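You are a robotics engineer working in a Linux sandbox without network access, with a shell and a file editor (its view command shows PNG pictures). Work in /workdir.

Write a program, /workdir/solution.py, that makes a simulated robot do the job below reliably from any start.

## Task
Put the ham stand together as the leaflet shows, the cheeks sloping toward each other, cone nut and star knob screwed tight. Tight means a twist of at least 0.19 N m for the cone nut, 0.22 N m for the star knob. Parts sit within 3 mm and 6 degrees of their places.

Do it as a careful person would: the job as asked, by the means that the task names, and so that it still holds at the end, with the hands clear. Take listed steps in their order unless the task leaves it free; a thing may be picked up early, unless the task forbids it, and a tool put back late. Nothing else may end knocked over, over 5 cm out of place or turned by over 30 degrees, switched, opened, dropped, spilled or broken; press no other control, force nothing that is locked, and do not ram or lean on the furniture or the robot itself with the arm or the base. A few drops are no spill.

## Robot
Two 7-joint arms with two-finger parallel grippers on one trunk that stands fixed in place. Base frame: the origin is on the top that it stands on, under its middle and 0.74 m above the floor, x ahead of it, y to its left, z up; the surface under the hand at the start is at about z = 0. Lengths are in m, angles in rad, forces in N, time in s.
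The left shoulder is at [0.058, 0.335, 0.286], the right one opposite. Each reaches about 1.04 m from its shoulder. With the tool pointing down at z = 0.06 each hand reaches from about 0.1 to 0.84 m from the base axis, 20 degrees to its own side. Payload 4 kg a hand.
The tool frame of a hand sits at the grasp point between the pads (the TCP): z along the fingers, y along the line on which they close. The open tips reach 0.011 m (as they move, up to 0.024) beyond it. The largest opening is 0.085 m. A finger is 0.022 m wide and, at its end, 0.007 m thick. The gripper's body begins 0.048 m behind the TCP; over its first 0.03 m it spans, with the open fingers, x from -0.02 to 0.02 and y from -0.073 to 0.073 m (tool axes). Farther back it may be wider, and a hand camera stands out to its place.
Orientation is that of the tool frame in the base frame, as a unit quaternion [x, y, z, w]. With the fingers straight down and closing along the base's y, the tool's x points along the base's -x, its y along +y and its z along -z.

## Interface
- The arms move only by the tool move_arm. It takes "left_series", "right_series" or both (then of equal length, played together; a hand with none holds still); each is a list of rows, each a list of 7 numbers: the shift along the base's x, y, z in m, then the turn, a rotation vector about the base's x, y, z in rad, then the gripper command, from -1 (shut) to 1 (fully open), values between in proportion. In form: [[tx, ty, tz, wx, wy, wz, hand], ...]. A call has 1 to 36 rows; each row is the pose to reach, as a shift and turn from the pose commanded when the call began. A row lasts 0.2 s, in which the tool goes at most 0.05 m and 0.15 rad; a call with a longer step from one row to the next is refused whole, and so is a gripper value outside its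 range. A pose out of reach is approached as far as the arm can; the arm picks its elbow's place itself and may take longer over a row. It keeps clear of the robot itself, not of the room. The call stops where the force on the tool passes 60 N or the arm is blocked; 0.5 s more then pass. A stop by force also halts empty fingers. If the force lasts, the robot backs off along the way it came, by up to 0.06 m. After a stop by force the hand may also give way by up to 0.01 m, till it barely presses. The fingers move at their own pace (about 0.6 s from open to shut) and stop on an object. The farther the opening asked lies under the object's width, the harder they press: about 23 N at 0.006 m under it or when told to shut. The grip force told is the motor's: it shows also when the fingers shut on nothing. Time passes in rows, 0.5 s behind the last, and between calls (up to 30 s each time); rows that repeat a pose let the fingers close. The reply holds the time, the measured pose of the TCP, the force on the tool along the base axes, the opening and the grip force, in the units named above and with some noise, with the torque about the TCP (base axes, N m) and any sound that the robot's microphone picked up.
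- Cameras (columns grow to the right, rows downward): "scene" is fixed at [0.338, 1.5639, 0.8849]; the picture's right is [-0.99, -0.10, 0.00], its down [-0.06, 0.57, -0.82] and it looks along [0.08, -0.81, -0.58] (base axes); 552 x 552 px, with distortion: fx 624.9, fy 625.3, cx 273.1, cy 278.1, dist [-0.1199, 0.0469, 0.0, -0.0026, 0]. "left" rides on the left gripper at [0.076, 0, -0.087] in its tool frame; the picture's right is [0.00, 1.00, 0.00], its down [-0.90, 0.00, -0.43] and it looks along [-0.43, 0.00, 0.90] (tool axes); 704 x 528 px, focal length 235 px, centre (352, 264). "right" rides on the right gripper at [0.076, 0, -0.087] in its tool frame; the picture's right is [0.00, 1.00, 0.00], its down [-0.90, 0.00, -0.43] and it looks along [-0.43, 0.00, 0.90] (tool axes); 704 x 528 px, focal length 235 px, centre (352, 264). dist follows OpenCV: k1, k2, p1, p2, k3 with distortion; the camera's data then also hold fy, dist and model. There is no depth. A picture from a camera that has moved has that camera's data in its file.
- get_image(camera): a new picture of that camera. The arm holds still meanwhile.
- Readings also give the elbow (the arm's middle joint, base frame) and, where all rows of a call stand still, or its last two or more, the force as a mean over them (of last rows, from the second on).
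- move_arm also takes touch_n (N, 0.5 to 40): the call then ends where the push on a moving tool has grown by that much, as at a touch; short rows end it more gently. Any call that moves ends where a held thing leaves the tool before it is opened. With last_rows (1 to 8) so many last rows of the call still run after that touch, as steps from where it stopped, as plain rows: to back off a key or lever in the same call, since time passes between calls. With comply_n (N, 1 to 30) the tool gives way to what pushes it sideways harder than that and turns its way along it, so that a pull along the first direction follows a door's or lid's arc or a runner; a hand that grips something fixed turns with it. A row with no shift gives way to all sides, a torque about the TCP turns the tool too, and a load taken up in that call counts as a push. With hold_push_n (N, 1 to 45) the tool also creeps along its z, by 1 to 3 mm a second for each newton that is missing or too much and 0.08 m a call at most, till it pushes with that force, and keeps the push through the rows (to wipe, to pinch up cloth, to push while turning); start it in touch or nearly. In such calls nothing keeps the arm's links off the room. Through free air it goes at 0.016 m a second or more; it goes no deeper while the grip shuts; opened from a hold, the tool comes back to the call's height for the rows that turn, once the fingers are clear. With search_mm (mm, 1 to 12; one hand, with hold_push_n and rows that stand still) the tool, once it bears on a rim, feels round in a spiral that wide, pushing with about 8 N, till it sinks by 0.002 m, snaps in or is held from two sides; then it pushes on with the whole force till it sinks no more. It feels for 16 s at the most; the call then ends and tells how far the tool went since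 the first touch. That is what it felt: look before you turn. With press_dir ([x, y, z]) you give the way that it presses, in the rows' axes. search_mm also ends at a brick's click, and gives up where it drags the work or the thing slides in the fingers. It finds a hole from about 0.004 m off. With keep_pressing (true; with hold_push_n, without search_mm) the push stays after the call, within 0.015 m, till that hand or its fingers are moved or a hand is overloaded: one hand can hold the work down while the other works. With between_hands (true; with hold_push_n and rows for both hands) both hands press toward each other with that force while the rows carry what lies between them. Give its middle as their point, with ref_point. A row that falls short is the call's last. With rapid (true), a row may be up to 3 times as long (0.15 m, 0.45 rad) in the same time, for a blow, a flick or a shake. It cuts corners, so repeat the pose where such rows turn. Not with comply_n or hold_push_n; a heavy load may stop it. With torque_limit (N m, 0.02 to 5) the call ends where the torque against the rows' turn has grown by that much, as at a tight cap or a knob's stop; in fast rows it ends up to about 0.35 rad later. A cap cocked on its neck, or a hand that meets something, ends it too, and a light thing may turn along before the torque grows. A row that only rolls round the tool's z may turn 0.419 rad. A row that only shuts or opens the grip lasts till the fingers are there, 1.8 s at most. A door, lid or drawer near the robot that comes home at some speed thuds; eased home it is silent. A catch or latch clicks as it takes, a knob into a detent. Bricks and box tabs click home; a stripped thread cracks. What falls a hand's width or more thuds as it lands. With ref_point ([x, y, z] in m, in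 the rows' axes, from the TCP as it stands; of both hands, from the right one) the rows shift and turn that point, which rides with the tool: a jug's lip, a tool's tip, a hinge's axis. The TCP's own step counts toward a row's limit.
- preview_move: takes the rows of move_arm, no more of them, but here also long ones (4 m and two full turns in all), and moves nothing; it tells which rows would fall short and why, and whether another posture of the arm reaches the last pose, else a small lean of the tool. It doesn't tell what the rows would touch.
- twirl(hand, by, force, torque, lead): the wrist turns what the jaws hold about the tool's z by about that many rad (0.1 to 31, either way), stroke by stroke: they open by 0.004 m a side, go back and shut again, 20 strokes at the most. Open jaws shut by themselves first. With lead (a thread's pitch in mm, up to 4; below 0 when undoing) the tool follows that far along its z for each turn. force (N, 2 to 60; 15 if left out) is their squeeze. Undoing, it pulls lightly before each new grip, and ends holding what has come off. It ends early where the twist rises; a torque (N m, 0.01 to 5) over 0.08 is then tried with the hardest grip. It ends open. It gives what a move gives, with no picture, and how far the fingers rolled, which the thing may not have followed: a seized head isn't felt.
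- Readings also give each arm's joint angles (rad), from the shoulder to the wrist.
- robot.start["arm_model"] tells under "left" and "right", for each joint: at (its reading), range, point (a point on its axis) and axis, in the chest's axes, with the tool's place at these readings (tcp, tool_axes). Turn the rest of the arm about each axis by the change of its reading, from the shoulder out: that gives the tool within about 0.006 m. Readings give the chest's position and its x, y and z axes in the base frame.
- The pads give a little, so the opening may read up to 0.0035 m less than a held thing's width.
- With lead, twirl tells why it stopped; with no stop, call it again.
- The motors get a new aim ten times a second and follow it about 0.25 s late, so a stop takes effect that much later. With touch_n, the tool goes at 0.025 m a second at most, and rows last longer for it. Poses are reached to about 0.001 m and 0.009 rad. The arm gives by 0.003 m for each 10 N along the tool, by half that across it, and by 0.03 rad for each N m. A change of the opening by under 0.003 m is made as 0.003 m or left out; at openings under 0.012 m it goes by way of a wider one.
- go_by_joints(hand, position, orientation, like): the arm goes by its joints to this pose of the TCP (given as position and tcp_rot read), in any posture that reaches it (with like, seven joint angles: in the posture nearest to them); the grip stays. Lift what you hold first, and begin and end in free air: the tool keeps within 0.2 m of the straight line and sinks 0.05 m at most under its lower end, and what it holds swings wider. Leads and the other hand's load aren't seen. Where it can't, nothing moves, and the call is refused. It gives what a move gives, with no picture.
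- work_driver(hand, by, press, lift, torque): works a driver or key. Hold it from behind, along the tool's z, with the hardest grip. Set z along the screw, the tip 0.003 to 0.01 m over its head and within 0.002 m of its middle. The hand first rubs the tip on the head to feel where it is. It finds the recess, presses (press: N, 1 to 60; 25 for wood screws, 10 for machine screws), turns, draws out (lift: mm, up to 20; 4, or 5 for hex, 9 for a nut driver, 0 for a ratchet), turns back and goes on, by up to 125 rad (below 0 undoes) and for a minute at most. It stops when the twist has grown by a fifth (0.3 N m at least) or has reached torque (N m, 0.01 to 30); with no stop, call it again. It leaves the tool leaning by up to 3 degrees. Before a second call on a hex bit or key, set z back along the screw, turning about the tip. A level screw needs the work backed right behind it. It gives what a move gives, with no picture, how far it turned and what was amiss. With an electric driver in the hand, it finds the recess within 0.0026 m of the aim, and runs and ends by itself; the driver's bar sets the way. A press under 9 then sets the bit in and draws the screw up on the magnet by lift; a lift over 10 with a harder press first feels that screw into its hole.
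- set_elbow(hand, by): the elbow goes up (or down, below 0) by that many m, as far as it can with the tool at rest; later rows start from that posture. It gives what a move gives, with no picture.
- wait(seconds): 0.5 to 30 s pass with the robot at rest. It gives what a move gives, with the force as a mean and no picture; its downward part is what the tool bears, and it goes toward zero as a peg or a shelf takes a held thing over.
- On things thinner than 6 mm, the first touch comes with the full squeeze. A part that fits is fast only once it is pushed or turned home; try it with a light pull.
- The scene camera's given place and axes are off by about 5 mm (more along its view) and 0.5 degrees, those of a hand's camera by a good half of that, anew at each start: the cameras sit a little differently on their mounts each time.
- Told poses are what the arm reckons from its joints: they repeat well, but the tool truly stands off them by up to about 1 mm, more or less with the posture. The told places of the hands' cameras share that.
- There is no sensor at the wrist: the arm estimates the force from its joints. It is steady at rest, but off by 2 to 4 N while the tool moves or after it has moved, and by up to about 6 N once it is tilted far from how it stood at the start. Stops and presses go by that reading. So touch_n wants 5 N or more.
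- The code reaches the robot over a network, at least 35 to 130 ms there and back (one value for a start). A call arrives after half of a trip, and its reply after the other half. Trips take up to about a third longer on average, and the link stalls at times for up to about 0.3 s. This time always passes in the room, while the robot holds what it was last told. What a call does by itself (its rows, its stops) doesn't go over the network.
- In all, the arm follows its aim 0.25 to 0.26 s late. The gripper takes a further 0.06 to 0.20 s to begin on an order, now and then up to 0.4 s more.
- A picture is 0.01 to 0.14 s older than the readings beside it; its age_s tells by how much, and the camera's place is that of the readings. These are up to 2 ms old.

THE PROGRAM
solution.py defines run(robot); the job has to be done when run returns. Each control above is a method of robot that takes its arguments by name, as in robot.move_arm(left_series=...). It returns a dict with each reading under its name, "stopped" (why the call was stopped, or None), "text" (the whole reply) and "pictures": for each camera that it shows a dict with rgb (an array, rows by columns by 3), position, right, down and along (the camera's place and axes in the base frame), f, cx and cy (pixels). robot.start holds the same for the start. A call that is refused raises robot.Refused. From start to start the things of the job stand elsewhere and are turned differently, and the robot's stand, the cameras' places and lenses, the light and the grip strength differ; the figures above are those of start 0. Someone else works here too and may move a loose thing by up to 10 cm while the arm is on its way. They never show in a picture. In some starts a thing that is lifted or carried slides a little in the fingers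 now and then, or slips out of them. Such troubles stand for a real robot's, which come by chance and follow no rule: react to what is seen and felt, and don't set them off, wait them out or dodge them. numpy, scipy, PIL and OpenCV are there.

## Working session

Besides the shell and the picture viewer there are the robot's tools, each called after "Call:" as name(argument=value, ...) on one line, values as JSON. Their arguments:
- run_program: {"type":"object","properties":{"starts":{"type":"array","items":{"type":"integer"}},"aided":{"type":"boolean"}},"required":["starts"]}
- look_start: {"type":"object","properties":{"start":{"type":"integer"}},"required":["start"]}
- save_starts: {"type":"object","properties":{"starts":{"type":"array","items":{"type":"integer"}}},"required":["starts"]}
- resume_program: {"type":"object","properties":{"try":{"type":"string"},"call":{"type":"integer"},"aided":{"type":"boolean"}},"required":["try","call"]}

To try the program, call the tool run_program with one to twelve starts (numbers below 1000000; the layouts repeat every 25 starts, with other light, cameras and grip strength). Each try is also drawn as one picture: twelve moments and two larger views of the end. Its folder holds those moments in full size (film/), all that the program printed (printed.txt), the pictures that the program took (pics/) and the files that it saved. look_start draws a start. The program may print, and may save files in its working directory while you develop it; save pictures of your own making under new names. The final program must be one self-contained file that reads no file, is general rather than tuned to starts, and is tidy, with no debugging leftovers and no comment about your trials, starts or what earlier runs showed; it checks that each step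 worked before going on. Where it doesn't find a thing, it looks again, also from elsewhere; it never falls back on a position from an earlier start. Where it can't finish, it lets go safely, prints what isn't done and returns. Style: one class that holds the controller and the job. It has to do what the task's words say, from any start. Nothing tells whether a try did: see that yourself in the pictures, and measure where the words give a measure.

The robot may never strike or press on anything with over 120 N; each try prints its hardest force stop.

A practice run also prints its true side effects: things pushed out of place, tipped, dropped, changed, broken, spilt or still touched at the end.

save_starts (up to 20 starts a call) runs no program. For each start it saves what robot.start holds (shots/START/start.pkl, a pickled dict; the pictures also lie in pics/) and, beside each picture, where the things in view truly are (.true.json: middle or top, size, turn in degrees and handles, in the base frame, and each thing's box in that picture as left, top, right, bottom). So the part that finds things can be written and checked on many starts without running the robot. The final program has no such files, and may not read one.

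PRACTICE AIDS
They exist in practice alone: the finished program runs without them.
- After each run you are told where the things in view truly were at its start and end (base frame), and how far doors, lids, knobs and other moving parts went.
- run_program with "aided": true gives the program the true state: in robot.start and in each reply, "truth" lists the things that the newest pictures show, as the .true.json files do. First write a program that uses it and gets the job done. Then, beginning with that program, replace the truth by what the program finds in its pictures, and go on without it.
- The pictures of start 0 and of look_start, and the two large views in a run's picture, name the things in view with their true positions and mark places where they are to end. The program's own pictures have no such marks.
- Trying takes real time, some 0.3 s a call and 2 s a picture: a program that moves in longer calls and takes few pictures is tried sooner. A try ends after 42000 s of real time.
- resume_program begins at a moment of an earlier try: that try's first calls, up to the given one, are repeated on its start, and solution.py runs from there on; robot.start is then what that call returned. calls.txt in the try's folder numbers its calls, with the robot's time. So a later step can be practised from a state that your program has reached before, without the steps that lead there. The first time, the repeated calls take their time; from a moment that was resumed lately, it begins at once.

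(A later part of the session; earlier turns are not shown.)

```bash
cd /workdir && ls dev | head -100 && cat dev/build.sh && diff -r dev/src dev/src_036 | head -250
```

```text
aid.py
base.py
build.sh
cal.py
chain.py
col.py
cover.py
d1.py
det1.py
dims.py
dims2.py
dishbias.py
e1.py
ed.py
end029.txt
end032.txt
end033.txt
end036.txt
endcheck.py
endfit.py
fin.py
final.py
fits.py
gone.py
ih.py
ih2.py
ih3.py
inhand.py
lay.py
lean.py
lib.py
m1.py
m2.py
m3.py
m4.py
meas.py
mem.py
mock.py
mont.py
mount0L.pkl
mount4L.pkl
moved.py
noway.py
picks.py
plantest.py
pv.py
routes.py
rt.py
slips.py
solution_029.py
solution_032.py
solution_036.py
src
src_028
src_029
src_032
src_036
src_ctx4
src_ctx6
src_ctx7
st.py
stats.py
sweep.py
truth.py
turns.py
x1.py
x2.py
x3.py
x4.py
x5.py
x6.py
x7.py
#!/bin/bash
# build.sh [extra dev files...] : concatenates the sources (and dev add-ons) into solution.py
cd /workdir; cat dev/src/*.py "$@" > solution.py; python3 -c "import ast;ast.parse(open('/workdir/solution.py').read())" && wc -l solution.py
diff -r dev/src/d_motion.py dev/src_036/d_motion.py
81,85d80
< def easing(at_ends, to_ends, rate, most):
<     """The margin that a path has to keep: what its ends have, and more and more away from them."""
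<     return (at_ends[:, None] + rate * to_ends).min(axis=0).clip(None, most)
< 
< 
diff -r dev/src/e_control.py dev/src_036/e_control.py
5,6c5,6
< HOVER, RELEASE, CATCH, EMPTY = 0.008, 0.009, 0.0007, 0.0012
< CLEAR, GRAZING, REGRIP_COST, LAST_RESORT = 0.0003, -0.003, 4.0, 40.0
---
> HOVER, RELEASE, CATCH, EMPTY, REGRIP_COST = 0.008, 0.009, 0.0007, 0.0012, 4.0
> CLEAR, GRAZING = 0.0003, -0.003
113c113
<         """For each tool pose, the least gap that the hand keeps, that of its arm, and the slack of the arm's joints."""
---
>         """For each tool pose, the least gap that the hand and its arm keep, and the slack of the arm's joints."""
118c118
<         return hand_gaps, clearance(*limb_balls(shoulder, arm.elbow, arm.wrist), obstacles), arm.slack
---
>         return np.minimum(hand_gaps, clearance(*limb_balls(shoulder, arm.elbow, arm.wrist), obstacles)), arm.slack
134c134
<         *end_gaps, end_slack = self.room(hand, np.array([start, goal]), balls, obstacles)
---
>         end_gaps, end_slack = self.room(hand, np.array([start, goal]), balls, obstacles)
142c142
<             needed = easing(end_slack.clip(None, 0) - 0.02, to_ends, 3, 0)
---
>             needed = (end_slack[:, None].clip(None, 0) - 0.02 + 3 * to_ends).min(axis=0).clip(None, 0)
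145,147c145,147
<             gaps = np.array(self.room(hand, tools, balls, obstacles)[:2])
<             # Near its shoulder an arm moves far less than its hand, so a narrow gap opens only slowly there.
<             if (gaps < [easing(ends - 0.003, to_ends, rate, 0.005) for ends, rate in zip(end_gaps, (0.15, 0.02))]).any():
---
>             gaps = self.room(hand, tools, balls, obstacles)[0]
>             wanted = (end_gaps[:, None] - 0.003 + 0.15 * to_ends).min(axis=0).clip(None, 0.02)
>             if (gaps < wanted.clip(None, 0.005)).any():
149c149
<             lack = ([easing(ends - 0.003, to_ends, 0.15, 0.02) for ends in end_gaps] - gaps).max(axis=1).clip(0).sum()
---
>             lack = (wanted - gaps).max().clip(0)
154c154
<             cost = along[-1] + 200 * lack + 10 * fall + sideways @ (height_cost + 100 * (0.05 - gaps.min(axis=0)))[1:]
---
>             cost = along[-1] + 200 * lack + 10 * fall + sideways @ (height_cost + 100 * (0.05 - gaps))[1:]
diff -r dev/src/f_finding.py dev/src_036/f_finding.py
40,42c40,41
<         gaps, arm_gaps, slack = self.room(hand, tools, self.body(hand), self.obstacles(hand))
<         costs = 4 * (farther - 1) + (1 - slack).clip(0) + 200 * (0.025 - arm_gaps).clip(0)
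<         costs[(gaps < 0.025) | (arm_gaps < 0.01) | (slack < 0.1)] = np.inf
---
>         gaps, slack = self.room(hand, tools, self.body(hand), self.obstacles(hand))
>         costs = np.where((gaps > 0.025) & (slack > 0.1), 4 * (farther - 1) + 1 - slack.clip(None, 1), np.inf)
diff -r dev/src/g_planning.py dev/src_036/g_planning.py
14,17c14,16
<                 gaps, arm_gaps, slack = np.stack([closing_in, standing_off], axis=1)
<                 strain = 2 * (1 - slack).clip(0) ** 2 + 150 * (0.008 - gaps).clip(0) + 400 * (0.008 - arm_gaps).clip(0)
<                 strain += LAST_RESORT * (arm_gaps < CLEAR) + 0.5 * (hand != self.working)
<                 costs.flat[batch] = np.where((gaps > least) & (arm_gaps > GRAZING) & (slack > 0), strain, np.inf).max(axis=0)
---
>                 gaps, slack = np.stack([closing_in, standing_off], axis=1)
>                 strain = 2 * (1 - slack).clip(0) ** 2 + 150 * (0.008 - gaps).clip(0) + 0.5 * (hand != self.working)
>                 costs.flat[batch] = np.where((gaps > least) & (slack > 0), strain, np.inf).max(axis=0)
113,118c112,116
<         if costs.min() > LAST_RESORT and (rough := self.rough_grips(thing)):
<             tools = thing.place @ np.array([grip.tool for grip in rough])
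<             rough_costs = np.array([[self.strain(hand, thing, tools, [grip.opening for grip in rough])] for hand in HANDS])
<             rough_costs += [grip.cost for grip in rough]
<             if rough_costs.min() < costs.min():
<                 grips, costs, direct = rough, rough_costs, np.zeros((2, len(rough)), bool)
---
>         if not np.isfinite(costs.min()) and (rough := self.rough_grips(thing)):
>             grips, direct = rough, np.zeros((2, len(rough)), bool)
>             tools = thing.place @ np.array([grip.tool for grip in grips])
>             costs = np.array([[self.strain(hand, thing, tools, [grip.opening for grip in grips])] for hand in HANDS])
>             costs += [grip.cost for grip in grips]
diff -r dev/src/h_job.py dev/src_036/h_job.py
69,76c69,73
<         costs = (self.load_costs(hand, stops) + rest[:, None]).ravel()
<         hovers = pose(0.03 * Z) @ (stops[:, None] @ thing.kind.twins).reshape(-1, 4, 4)
<         for _ in range(5):
<             hover = hovers[self.handiest(hand, hovers, costs)]
<             if arrived := self.travel(hand, hover @ inverse(load.place)):
<                 break
<             costs[apart(hover, hovers) < 0.1] = np.inf
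<         self.require(arrived, "the way to a free spot is blocked")
---
>         costs = self.load_costs(hand, stops) + rest[:, None]
>         stops = (stops[:, None] @ thing.kind.twins).reshape(-1, 4, 4)
>         stop = stops[self.handiest(hand, stops, costs.ravel())]
>         hover = pose(0.03 * Z) @ stop
>         self.require(self.travel(hand, hover @ inverse(load.place)), "the way to a free spot is blocked")
91c88
<         *gaps, slack = self.room(hand, tools, self.body(hand), self.obstacles(hand))
---
>         gaps, slack = self.room(hand, tools, self.body(hand), self.obstacles(hand))
95c92
<         return tools[np.argmin(covered + 6 * length(shifts) + 2 * (np.min(gaps, axis=0) < 0.006) + 2 * (slack < 0.05))]
---
>         return tools[np.argmin(covered + 6 * length(shifts) + 2 * (gaps < 0.006) + 2 * (slack < 0.05))]
```

```bash
cd /workdir && dev/build.sh && cp solution.py dev/solution_038.py && rm -rf dev/src_038 && cp -r dev/src dev/src_038 && python3 -m pyflakes solution.py 2>&1 | head; cat solution.py | sed -n 1,420p
```

```text
1769 solution.py
python3.13: No module named pyflakes
import contextlib
import functools
import itertools
import re
from types import SimpleNamespace as Record

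import cv2
import numpy as np
from scipy import ndimage
from scipy.spatial import ConvexHull
from scipy.spatial.transform import Rotation, Slerp

X, Y, Z = np.eye(3)
MM = 0.001


# ---------------------------------------------------------------- poses

def pose(position=(0, 0, 0), turn=(0, 0, 0)):
    """A 4 x 4 pose from a position and a rotation vector; both may be stacks."""
    position, turn = np.broadcast_arrays(np.asarray(position, float), np.asarray(turn, float))
    result = np.zeros(position.shape[:-1] + (4, 4))
    axes = Rotation.from_rotvec(turn.reshape(-1, 3).copy()).as_matrix()
    result[..., :3, :3] = axes.reshape(position.shape + (3,))
    result[..., :3, 3] = position
    result[..., 3, 3] = 1
    return result


def spin(angle, axis=Z):
    return pose(turn=np.multiply.outer(angle, axis))


def inverse(frame):
    return np.linalg.inv(frame)


def carry(frame, points):
    """Points given in a frame (or a stack of frames), in that frame's parent."""
    return points @ np.swapaxes(frame[..., :3, :3], -1, -2) + frame[..., None, :3, 3]


def turn_between(first, second):
    """The rotation vector, in parent axes, that takes one pose's axes to another's."""
    return Rotation.from_matrix(second[..., :3, :3] @ np.swapaxes(first[..., :3, :3], -1, -2)).as_rotvec()


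def dot(first, second):
    return np.einsum("...i,...i->...", first, second)


def length(vectors):
    return np.sqrt(dot(vectors, vectors))


def unit(vectors):
    return vectors / np.maximum(length(vectors), 1e-12)[..., None]


def apart(first, second):
    """How far two poses lie apart, in m; a turn counts as the way that it takes a point 0.2 m off."""
    return np.maximum(length(first[..., :3, 3] - second[..., :3, 3]), 0.2 * length(turn_between(first, second)))


def heading(vectors):
    return np.arctan2(vectors[..., 1], vectors[..., 0])


# ---------------------------------------------------------------- shapes (sizes in mm)

def box(x, y, z):
    """The corners of a box; each side is a width about zero or a (low, high) pair."""
    sides = [side if np.ndim(side) else (-side / 2, side / 2) for side in (x, y, z)]
    return np.array(list(itertools.product(*sides)), float)


def ring(radius, z, count=24, x=0.0):
    angles = np.arange(count) * 2 * np.pi / count
    return np.column_stack([x + radius * np.cos(angles), radius * np.sin(angles), np.full(count, z)])


def lathe(*profile, count=24, x=0.0):
    return np.vstack([ring(radius, z, count, x) for radius, z in profile])


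def ball(radius):
    return lathe(*[(radius * np.cos(tilt), radius * np.sin(tilt)) for tilt in (-1.2, -0.4, 0.4, 1.2)], count=8)


def window(x, y, z, wide, deep):
    return np.array([[x + i * wide / 2, y + j * deep / 2, z] for i, j in ((1, 1), (-1, 1), (-1, -1), (1, -1))])


def hulls(solids):
    """Convex solids as their corners and the planes that bound them."""
    return Record(solids=[corners * MM for corners in solids],
                  planes=[np.unique(ConvexHull(corners * MM).equations.round(7), axis=0) for corners in solids])


def shape(solids, marks=()):
    """Convex solids, and closed outlines that run anticlockwise on their faces, with a table of their edges."""
    edges = []
    for index, corners in enumerate(solids):
        hull = ConvexHull(corners * MM)
        found = {}
        for facet, beside in enumerate(hull.neighbors):
            for corner, other in enumerate(beside):
                normals = hull.equations[[facet, other], :3]
                if normals[0] @ normals[1] < 0.9999:
                    found[tuple(sorted(np.delete(hull.simplices[facet], corner)))] = normals
        for ends, normals in sorted(found.items()):
            edges.append((hull.points[list(ends)], normals, normals[0] @ normals[1] < 0.77, index))
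    for outline in marks:
        normal = unit(np.cross(outline[1] - outline[0], outline[2] - outline[1]))
        for ends in zip(outline * MM, np.roll(outline, -1, axis=0) * MM):
            edges.append((ends, (normal, normal), True, 0))
    ends, normals, sharp, owner = map(np.array, zip(*edges))
    return Record(ends=ends, normals=normals, sharp=sharp, owner=owner, **vars(hulls(solids)))


# ---------------------------------------------------------------- the things (sizes in mm)

def fingertip(opening):
    """How far the fingertips reach beyond the TCP: they swing forward as the jaws close."""
    return 0.011 + 0.057 * (np.sqrt(1 - (opening / 0.114 - 0.103) ** 2) - 0.766)


def grips(point, closing, width, angles, depths, cost=0.0, ahead=-Z, play=18):
    """Grips in a part's frame: the tips pass a point by a depth, coming in at angles about the closing line."""
    found = []
    for angle, depth, side in itertools.product(angles, depths, (1, -1)):
        along = Rotation.from_rotvec(np.radians(angle) * closing).apply(ahead)
        tool = pose(np.array(point) * MM + along * (depth * MM - fingertip(width * MM)))
        tool[:3, :3] = np.column_stack([np.cross(side * closing, along), side * closing, along])
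        found.append(Record(tool=tool, held=tool, width=width * MM, opening=(width + play) * MM,
                            cost=cost + abs(angle) / 60 + (depths[0] - depth) / 8))
    return found


def dish_grips():
    """Pinches on the wall of the dish. One that is steeper than the wall lets the dish swing into line as it rises.

    They aim a little inside the wall, so that the outer finger lifts the rim before the inner one can press it away.
    """
    def pinch(point, lean, depth, play):
        axes = spin(np.radians(lean), Y)[:3, :3]
        return grips(point, axes[:, 0], 3.5, (0,), (depth,), ahead=-axes[:, 2], play=play)

    found = []
    for point, lean, play, overlap, cost in (((37.5, 0, 7.5), 25, 11.5, 11, 0), ((37, 0, 9.3), 38, 9, 9, 0),
                                             ((36.3, 0, 10.5), 50, 7, 7, 0.6)):
        for grip, held in zip(pinch(point, lean, 0, play), pinch((44.7, 0, 15), 50, overlap, play)):
            found.append(Record(**{**vars(grip), "held": held.tool, "cost": cost}))
    return found


def resting(model, down):
    """The pose of a model that lies on the origin with one of its directions pointing down."""
    frame = pose(turn=Rotation.align_vectors([-Z], [unit(np.array(down, float))])[0].as_rotvec())
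    corners = carry(frame, np.vstack(model.solids))
    low, high = corners.min(axis=0), corners.max(axis=0)
    return pose((-(low[0] + high[0]) / 2, -(low[1] + high[1]) / 2, -low[2])) @ frame


def outline_points(model):
    """Points along a model's edges, thinned to about one in 8 mm."""
    points = np.vstack([np.linspace(*ends, int(length(ends[1] - ends[0]) / 0.012) + 2) for ends in model.ends])
    return points[np.unique((points / 0.008).round(), axis=0, return_index=True)[1]]


def kind(name, model, colour, twins=(np.eye(4),), downs=(-Z,), holds=(), hearts=(), tenon=0, bulk=None):
    """A kind of thing. Twins are the poses that it may as well have, downs the sides on which it can lie,
    hearts the points at which it can be taken whichever way it lies."""
    corners = np.vstack(model.solids)
    middle = (corners.min(axis=0) + corners.max(axis=0)) / 2
    return Record(name=name, model=model, colour=colour, middle=middle, radius=length(corners - middle).max(),
                  twins=np.array(twins), round=len(twins) > 4, smooth=len(twins) > 6, height=corners[:, 2].max(),
                  rests=np.array([resting(model, down) for down in downs]), outline=outline_points(model),
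                  grips=holds, hearts=np.reshape(hearts, (-1, 3)) * MM, tenon=tenon * MM, bulk=bulk or model)


def folds(count):
    return spin(np.arange(count) * 2 * np.pi / count)


def middle_of(kind, place):
    return carry(place, kind.middle[None])[0]


def lowest(kind, place):
    return carry(place, kind.outline)[..., 2].min(axis=-1)


def righted(place, up, point):
    """A pose turned about a point by as little as it takes to bring a direction upright."""
    return pose(point, np.cross(up, Z)) @ pose(-point) @ place


def upper_side(kind, place):
    """The direction that would point up if a thing settled on the nearest of its sides."""
    ups = (kind.rests[:, None] @ inverse(kind.twins))[..., 2, :3].reshape(-1, 3)
    return place[:3, :3] @ ups[np.argmax(ups @ place[2, :3])]


def laid_flat(kind, place):
    """The nearest pose in which a thing lies on the table, or None if it is far from any."""
    up = upper_side(kind, place)
    if up[2] < (0.985 if kind.round else 0.995) or abs(lowest(kind, place)) > 0.006:
        return None
    place = righted(place, up, middle_of(kind, place))
    return pose(-lowest(kind, place) * Z) @ place


def misfit(kind, place, seat):
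    """How far a thing's middle is shifted from its seat, by what angle it is turned, and the twin that it lies as."""
    turns = turn_between(np.eye(4), inverse(seat @ kind.twins) @ place)
    best = length(turns).argmin()
    return middle_of(kind, place) - middle_of(kind, seat), length(turns[best] * (1, 1, not kind.round)), kind.twins[best]


def hexagon(radius, z):
    angles = np.radians(np.add.outer(np.arange(6) * 60, (-4, 4))).ravel()
    return np.column_stack([radius * np.cos(angles), radius * np.sin(angles), np.full(12, z)])


def fork():
    """The two bent prongs of the hoof rest, as short straight tubes."""
    bends = np.radians([0, 22.5, 45, 67.5, 90])
    stations = [(27 * np.sin(bend), 57.5 - 27 * np.cos(bend), bend) for bend in bends] + [(27, 78, np.pi / 2)]
    cuts = [carry(pose((0, y, z), (bend - np.pi / 2, 0, 0)), ring(4, 0, 10)) for y, z, bend in stations]
    return [np.vstack(pair) * (1, side, 1) for side in (1, -1) for pair in zip(cuts, cuts[1:])]


def dish_wall():
    """The sloping wall of the dish, as twelve convex pieces."""
    cut = np.array([(29, 0, 0), (46, 0, 13.7), (43.5, 0, 16.2), (28, 0, 3)])
    cuts = carry(spin(np.arange(13) * np.pi / 6), cut)
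    return [np.vstack(pair) for pair in zip(cuts, cuts[1:])]


def prism(wide, profile):
    return np.array([(x, y, z) for x in (-wide / 2, wide / 2) for y, z in profile], float)


FAN = (0, 15, -15, 30, -30, 45, -45)
WIDE_FAN = FAN + (60, -60, 90, -90, 120, -120, 135, -135)

KINDS = {each.name: each for each in (
    kind("board", shape([box(350, 150, (4, 28)), lathe((3, 28), (3, 38.5), (2, 40), count=12, x=-105)],
                        [window(135, 0, 28, 24.5, 24.5), window(-5, 48, 28, 40.6, 12.5),
                         window(-5, -48, 28, 40.6, 12.5)]), "walnut"),
    kind("leaflet", shape([prism(420, [(-96, 0), (-92, 0), (52, 265), (55, 264)])]), "paper",
         bulk=hulls([prism(420, [(-96, 0), (97, 0), (97, 20), (56, 266), (50, 266)])])),
    kind("block", shape([box(190, 80, (0, 26))], [window(-59, 0, 26, 26, 26)]), "blue"),
    kind("holder", shape([box(150, 60, (0, 26))], [window(x, 0, 26, 42, 14) for x in (-40, 40)]), "blue", folds(2)),
    kind("dish", shape([lathe((29, 0), (46, 13.7), (43.5, 16.2), count=32)], [ring(28, 3, 32), ring(3.2, 3, 12)]),
         "steel", folds(24), holds=dish_grips(), bulk=hulls([lathe((29, 0), (29, 3), count=12)] + dish_wall())),
    kind("nut", shape([lathe((13.2, 0), (13.2, 20), count=16), lathe((11.8, 20), (2.4, 40), count=16)],
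                      [ring(3.5, 0, 12)[::-1]]), "brass", folds(24), (-Z, X, (20, 0, 10.8)),
         grips((0, 0, 13), Y, 26.5, (0, 20, 35, 45, 52, 135), (6,), play=14)
         + grips((0, 0, 12), Y, 26.5, (60, 75, 90, 105, 120), (8, 5), play=14)
         + grips((0, 0, 20), Z, 40, (0,), (6, 3), 1.5, -X, 12), [(0, 0, 11)]),
    kind("cheek", shape([prism(52, [(-16, 20), (16, 20), (16, 34), (-7, 78), (-16, 78)]), box(40, (-10, 2), (0.5, 20))]),
         "beech", downs=(-Z, -Y, (0, 44, 23), X, -X),
         holds=grips((0, -4, 45), X, 52, WIDE_FAN, (15, 7)) + grips((0, -8, 50), X, 52, (72,), (7, 3))
         + grips((0, 0, 28), Y, 32, FAN + (60, -60, 90, -90), (5, 0), 2, play=14),
         hearts=[(0, -4, 45), (0, -9, 62)], tenon=20),
    kind("post", shape([box(36, 36, (22, 172)), box(24, 24, (0, 22)), box(18, 18, (172, 189)),
                        lathe((4, 189), (4, 200), count=12)]), "beech", folds(4), (-Z, X),
         grips((0, 0, 148), Y, 36, WIDE_FAN, (12, 8)) + grips((0, 0, 110), Y, 36, (60, 75, 90, -60, -75, -90), (12,), 0.3),
         [(0, 0, 70), (0, 0, 100), (0, 0, 130), (0, 0, 155)], 22),
    kind("arm", shape([box(106, 36, (0, 18))], [window(x, 0, z, size, size)[::way] for x, size in ((35, 18.6), (-35, 12.6))
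                                                for z, way in ((18, 1), (0, -1))]),
         "beech", (np.eye(4), pose(18 * MM * Z, np.pi * X)), (-Z, Y),
         grips((15, 0, 9), Y, 36, FAN, (7, 4, 1.5)) + grips((35, 0, 9), Y, 36, FAN, (7, 4, 1.5), 0.3)
         + grips((-5, 0, 9), Z, 18, FAN, (10,), 1, Y) + grips((-5, 0, 9), Z, 18, FAN, (10,), 1, -Y),
         [(-25, 0, 9), (0, 0, 9), (25, 0, 9)]),
    kind("knob", shape([lathe((15, 0), (15, 14)), np.vstack([hexagon(21, 14), hexagon(21, 25), hexagon(18, 28)])],
                       [ring(4.3, 0, 12)[::-1]]), "black", folds(6), (-Z, Z, Y, (0, 14, -4)),
         grips((0, 0, 19), Y, 38, (0, 15, 30, 45, 180), (12, 8), play=19)
         + grips((0, 0, 19), X, 42, (0, 15, 30, 45, 60, 90, 120), (12, 8), 0.6, play=15)
         + grips((0, 0, 12), X, 42, (120, 135, 150), (10,), 0.6, play=15), [(0, 0, 19)]),
    kind("hoof", shape([box(18, 22, (16, 28)), box(12, 12, (0, 16))] + fork()), "steel", folds(2), (-Z, (1, 0, 0.1)),
         grips((0, 0, 22), X, 18, FAN[:3], (4, 1.5)) + grips((0, 0, 66), Y, 62, WIDE_FAN, (18, 9, 2), 2.5),
         [(0, 0, 22), (0, 0, 32)], 16),
)}

# The steps of the leaflet: a part, its kind, what it goes on, its seat there, how far above that seat it has to pass,
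# how high it rests where it misses its seat, and for a screwed part its thread.
STEPS = [Record(name=name, kind=KINDS[sort], parent=parent, seat=pose(np.array(at) * MM, turn * Z), travel=travel * MM,
                rim=rim * MM, mouth=rim * MM * Z + 35 * MM * X * (sort == "arm"), thread=thread)
         for name, sort, parent, at, turn, travel, rim, thread in (
    ("steel dish", "dish", "board", (-105, 0, 28), 0, 12, 12, None),
    ("cone nut", "nut", "board", (-105, 0, 31), 0, 9, 9, Record(pitch=1.0, tight=0.19, firm=0.29)),
    ("first cheek", "cheek", "board", (-5, -44, 8), 0, 20, 20, None),
    ("second cheek", "cheek", "board", (-5, 44, 8), np.pi, 20, 20, None),
    ("post", "post", "board", (135, 0, 6), 0, 22, 22, None),
    ("arm", "arm", "post", (-35, 0, 172), 0, 28, 17, None),
    ("star knob", "knob", "arm", (35, 0, 18), 0, 10, 10, Record(pitch=1.25, tight=0.22, firm=0.5)),
    ("hoof rest", "hoof", "arm", (-35, 0, 2), 0, 16, 16, None))]
POST, KNOB = STEPS[4], STEPS[6]


# ---------------------------------------------------------------- seeing

MOUNT_DOUBT = (0.004, 0.004, 0.004, 0.008, 0.008, 0.008)


def make_view(picture):
    """A picture as a pinhole view: its told place, its lens and its brightness and colour planes."""
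    rgb = np.asarray(picture["rgb"], np.uint8)
    focal, centre = picture["f"], np.array([picture["cx"], picture["cy"]]) - 0.5
    if picture.get("dist") is not None:
        lens = np.array([[focal, 0, centre[0]], [0, picture.get("fy", focal), centre[1]], [0, 0, 1]])
        ideal = np.array([[focal, 0, centre[0]], [0, focal, centre[1]], [0, 0, 1]])
        rgb = cv2.undistort(rgb, lens, np.asarray(picture["dist"], float), None, ideal)
    told = pose(picture["position"])
    axes = np.column_stack([picture["right"], picture["down"], picture["along"]])
    told[:3, :3] = Rotation.from_matrix(axes).as_matrix()
    red, green, blue = cv2.split(cv2.GaussianBlur(rgb.astype(np.float32), (0, 0), 0.7))
    planes = np.dstack([(red + green + blue) / 3, 0.9 * (red - blue), 1.1 * green - 0.55 * (red + blue)])
    return Record(rgb=rgb, planes=planes, size=np.array(rgb.shape[1::-1]), focal=focal, centre=centre, told=told,
                  mount=np.eye(4), screens=[], cues={})


def eye_of(view):
    return view.told @ view.mount


def project(view, local):
    """Pixels of points given in the camera's frame, and whether they lie in the picture."""
    pixels = view.centre + view.focal * local[..., :2] / np.maximum(local[..., 2:], 1e-3)
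    across, down = pixels[..., 0], pixels[..., 1]
    inside = (across > 3) & (across < view.size[0] - 4) & (down > 3) & (down < view.size[1] - 4)
    return pixels, inside & (local[..., 2] > 0.02)


def sample(image, pixels):
    pixels = pixels.astype(np.float32)
    return cv2.remap(image, pixels[..., 0], pixels[..., 1], cv2.INTER_LINEAR, borderMode=cv2.BORDER_REPLICATE)


def screened(points, eye, planes, skin=0.0):
    """Whether a convex solid, grown by skin, stands between each point and the eye."""
    start = points @ planes[:, :3].T + planes[:, 3] - skin
    rate = (eye - points) @ planes[:, :3].T
    crossing = -start / np.where(np.abs(rate) < 1e-12, 1e-12, rate)
    enters = np.where(rate < 0, crossing, 0).max(axis=1).clip(0)
    leaves = np.where(rate >= 0, crossing, 1).min(axis=1).clip(None, 1)
    return enters < leaves


def hidden(points, eye, screens):
    """Whether any of the screens, each a pose, a model and a skin, stands between each point and the eye."""
    found = np.zeros(len(points), bool)
    for frame, screen, skin in screens:
        local = carry(inverse(frame), np.vstack([points, eye]))
        for planes in screen.planes:
            found |= screened(local[:-1], local[-1], planes, skin)
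    return found


def visible_edges(model, place, view, spacing=3.0):
    """Points along the edges of a model that a view can show, with their directions and edge numbers."""
    eye = (inverse(place) @ eye_of(view))[:3, 3]
    middles = model.ends.mean(axis=1)
    facing = dot(model.normals, unit(eye - middles)[:, None]) > 0.02
    outline = facing[:, 0] != facing[:, 1]
    spans = model.ends[:, 1] - model.ends[:, 0]
    pixels = view.focal * length(np.cross(spans, unit(eye - middles))) / length(eye - middles)
    counts = np.where(outline | (model.sharp & facing[:, 0]), np.ceil(pixels / spacing), 0).astype(int)
    edge = np.repeat(np.arange(len(counts)), counts)
    share = (np.arange(len(edge)) - np.repeat(np.cumsum(counts) - counts, counts) + 0.5) / counts[edge]
    points = model.ends[edge, 0] + share[:, None] * spans[edge]
    seen = project(view, carry(inverse(eye_of(view)) @ place, points))[1]
    for index, planes in enumerate(model.planes):
        seen &= (model.owner[edge] == index) | ~screened(points, eye, planes, 0.05 * MM)
    seen[seen] = ~hidden(carry(place, points[seen]), eye_of(view)[:3, 3], view.screens)
    edge = edge[seen]
    return Record(points=points[seen], along=unit(spans[edge]), edge=edge, share=share[seen],
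                  weight=(pixels[edge] / counts[edge] / spacing), outline=outline[edge])


def nearest_edges(view, pixels, normals, reach):
    """For each pixel, how far along its normal the picture's edge lies, and how clear that edge is (0 to 1)."""
    steps = np.arange(-2 * int(reach) - 3, 2 * int(reach) + 4) * 0.5
    line = pixels[:, None] + steps[:, None] * normals[:, None]
    aside = normals[:, None, ::-1] * (1, -1)
    profile = sum(sample(view.planes, line + shift * aside) for shift in (-1, 0, 1)) / 3
    slope = length(profile[:, 2:] - profile[:, :-2])
    before, peak, after = slope[:, :-2], slope[:, 1:-1], slope[:, 2:]
    contrast = peak / (profile[:, 2:-2, 0] + 40)
    clear = np.where((peak > before) & (peak >= after), contrast ** 2 / (contrast ** 2 + 0.035 ** 2), 0)
    merit = clear * contrast ** 0.25 * np.exp(-0.5 * (steps[2:-2] / (0.7 * reach)) ** 2)
    best = np.arange(len(pixels)), merit.argmax(axis=1)
    bend = np.minimum(before[best] - 2 * peak[best] + after[best], -1e-6)
    between = (0.25 * (before[best] - after[best]) / bend).clip(-0.25, 0.25)
    return steps[2:-2][best[1]] + between, clear[best]


def edge_terms(model, place, view, reach):
    """Gaps between a model's edges and the picture's, and their rates for a twist of the camera."""
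    edges = visible_edges(model, place, view)
    if len(edges.points) < 5:
        return None
    frame = inverse(eye_of(view)) @ place
    local = carry(frame, edges.points)
    pixels = project(view, local)[0]
    normals = unit(project(view, carry(frame, edges.points + 1e-4 * edges.along))[0] - pixels)[:, ::-1] * (1, -1)
    edges.gap, edges.clear = nearest_edges(view, pixels, normals, reach)
    depth = local[:, 2:]
    pull = view.focal / depth * np.column_stack([normals, -dot(normals, local[:, :2] / depth)])
    edges.rates = np.hstack([pull, np.cross(local, pull)])
    edges.pixels, edges.across = pixels, normals
    return edges


def twist_map(frame):
    """Takes a twist (shift, turn) about a frame's origin and axes into the frame's parent."""
    axes, origin = frame[:3, :3], frame[:3, 3]
```

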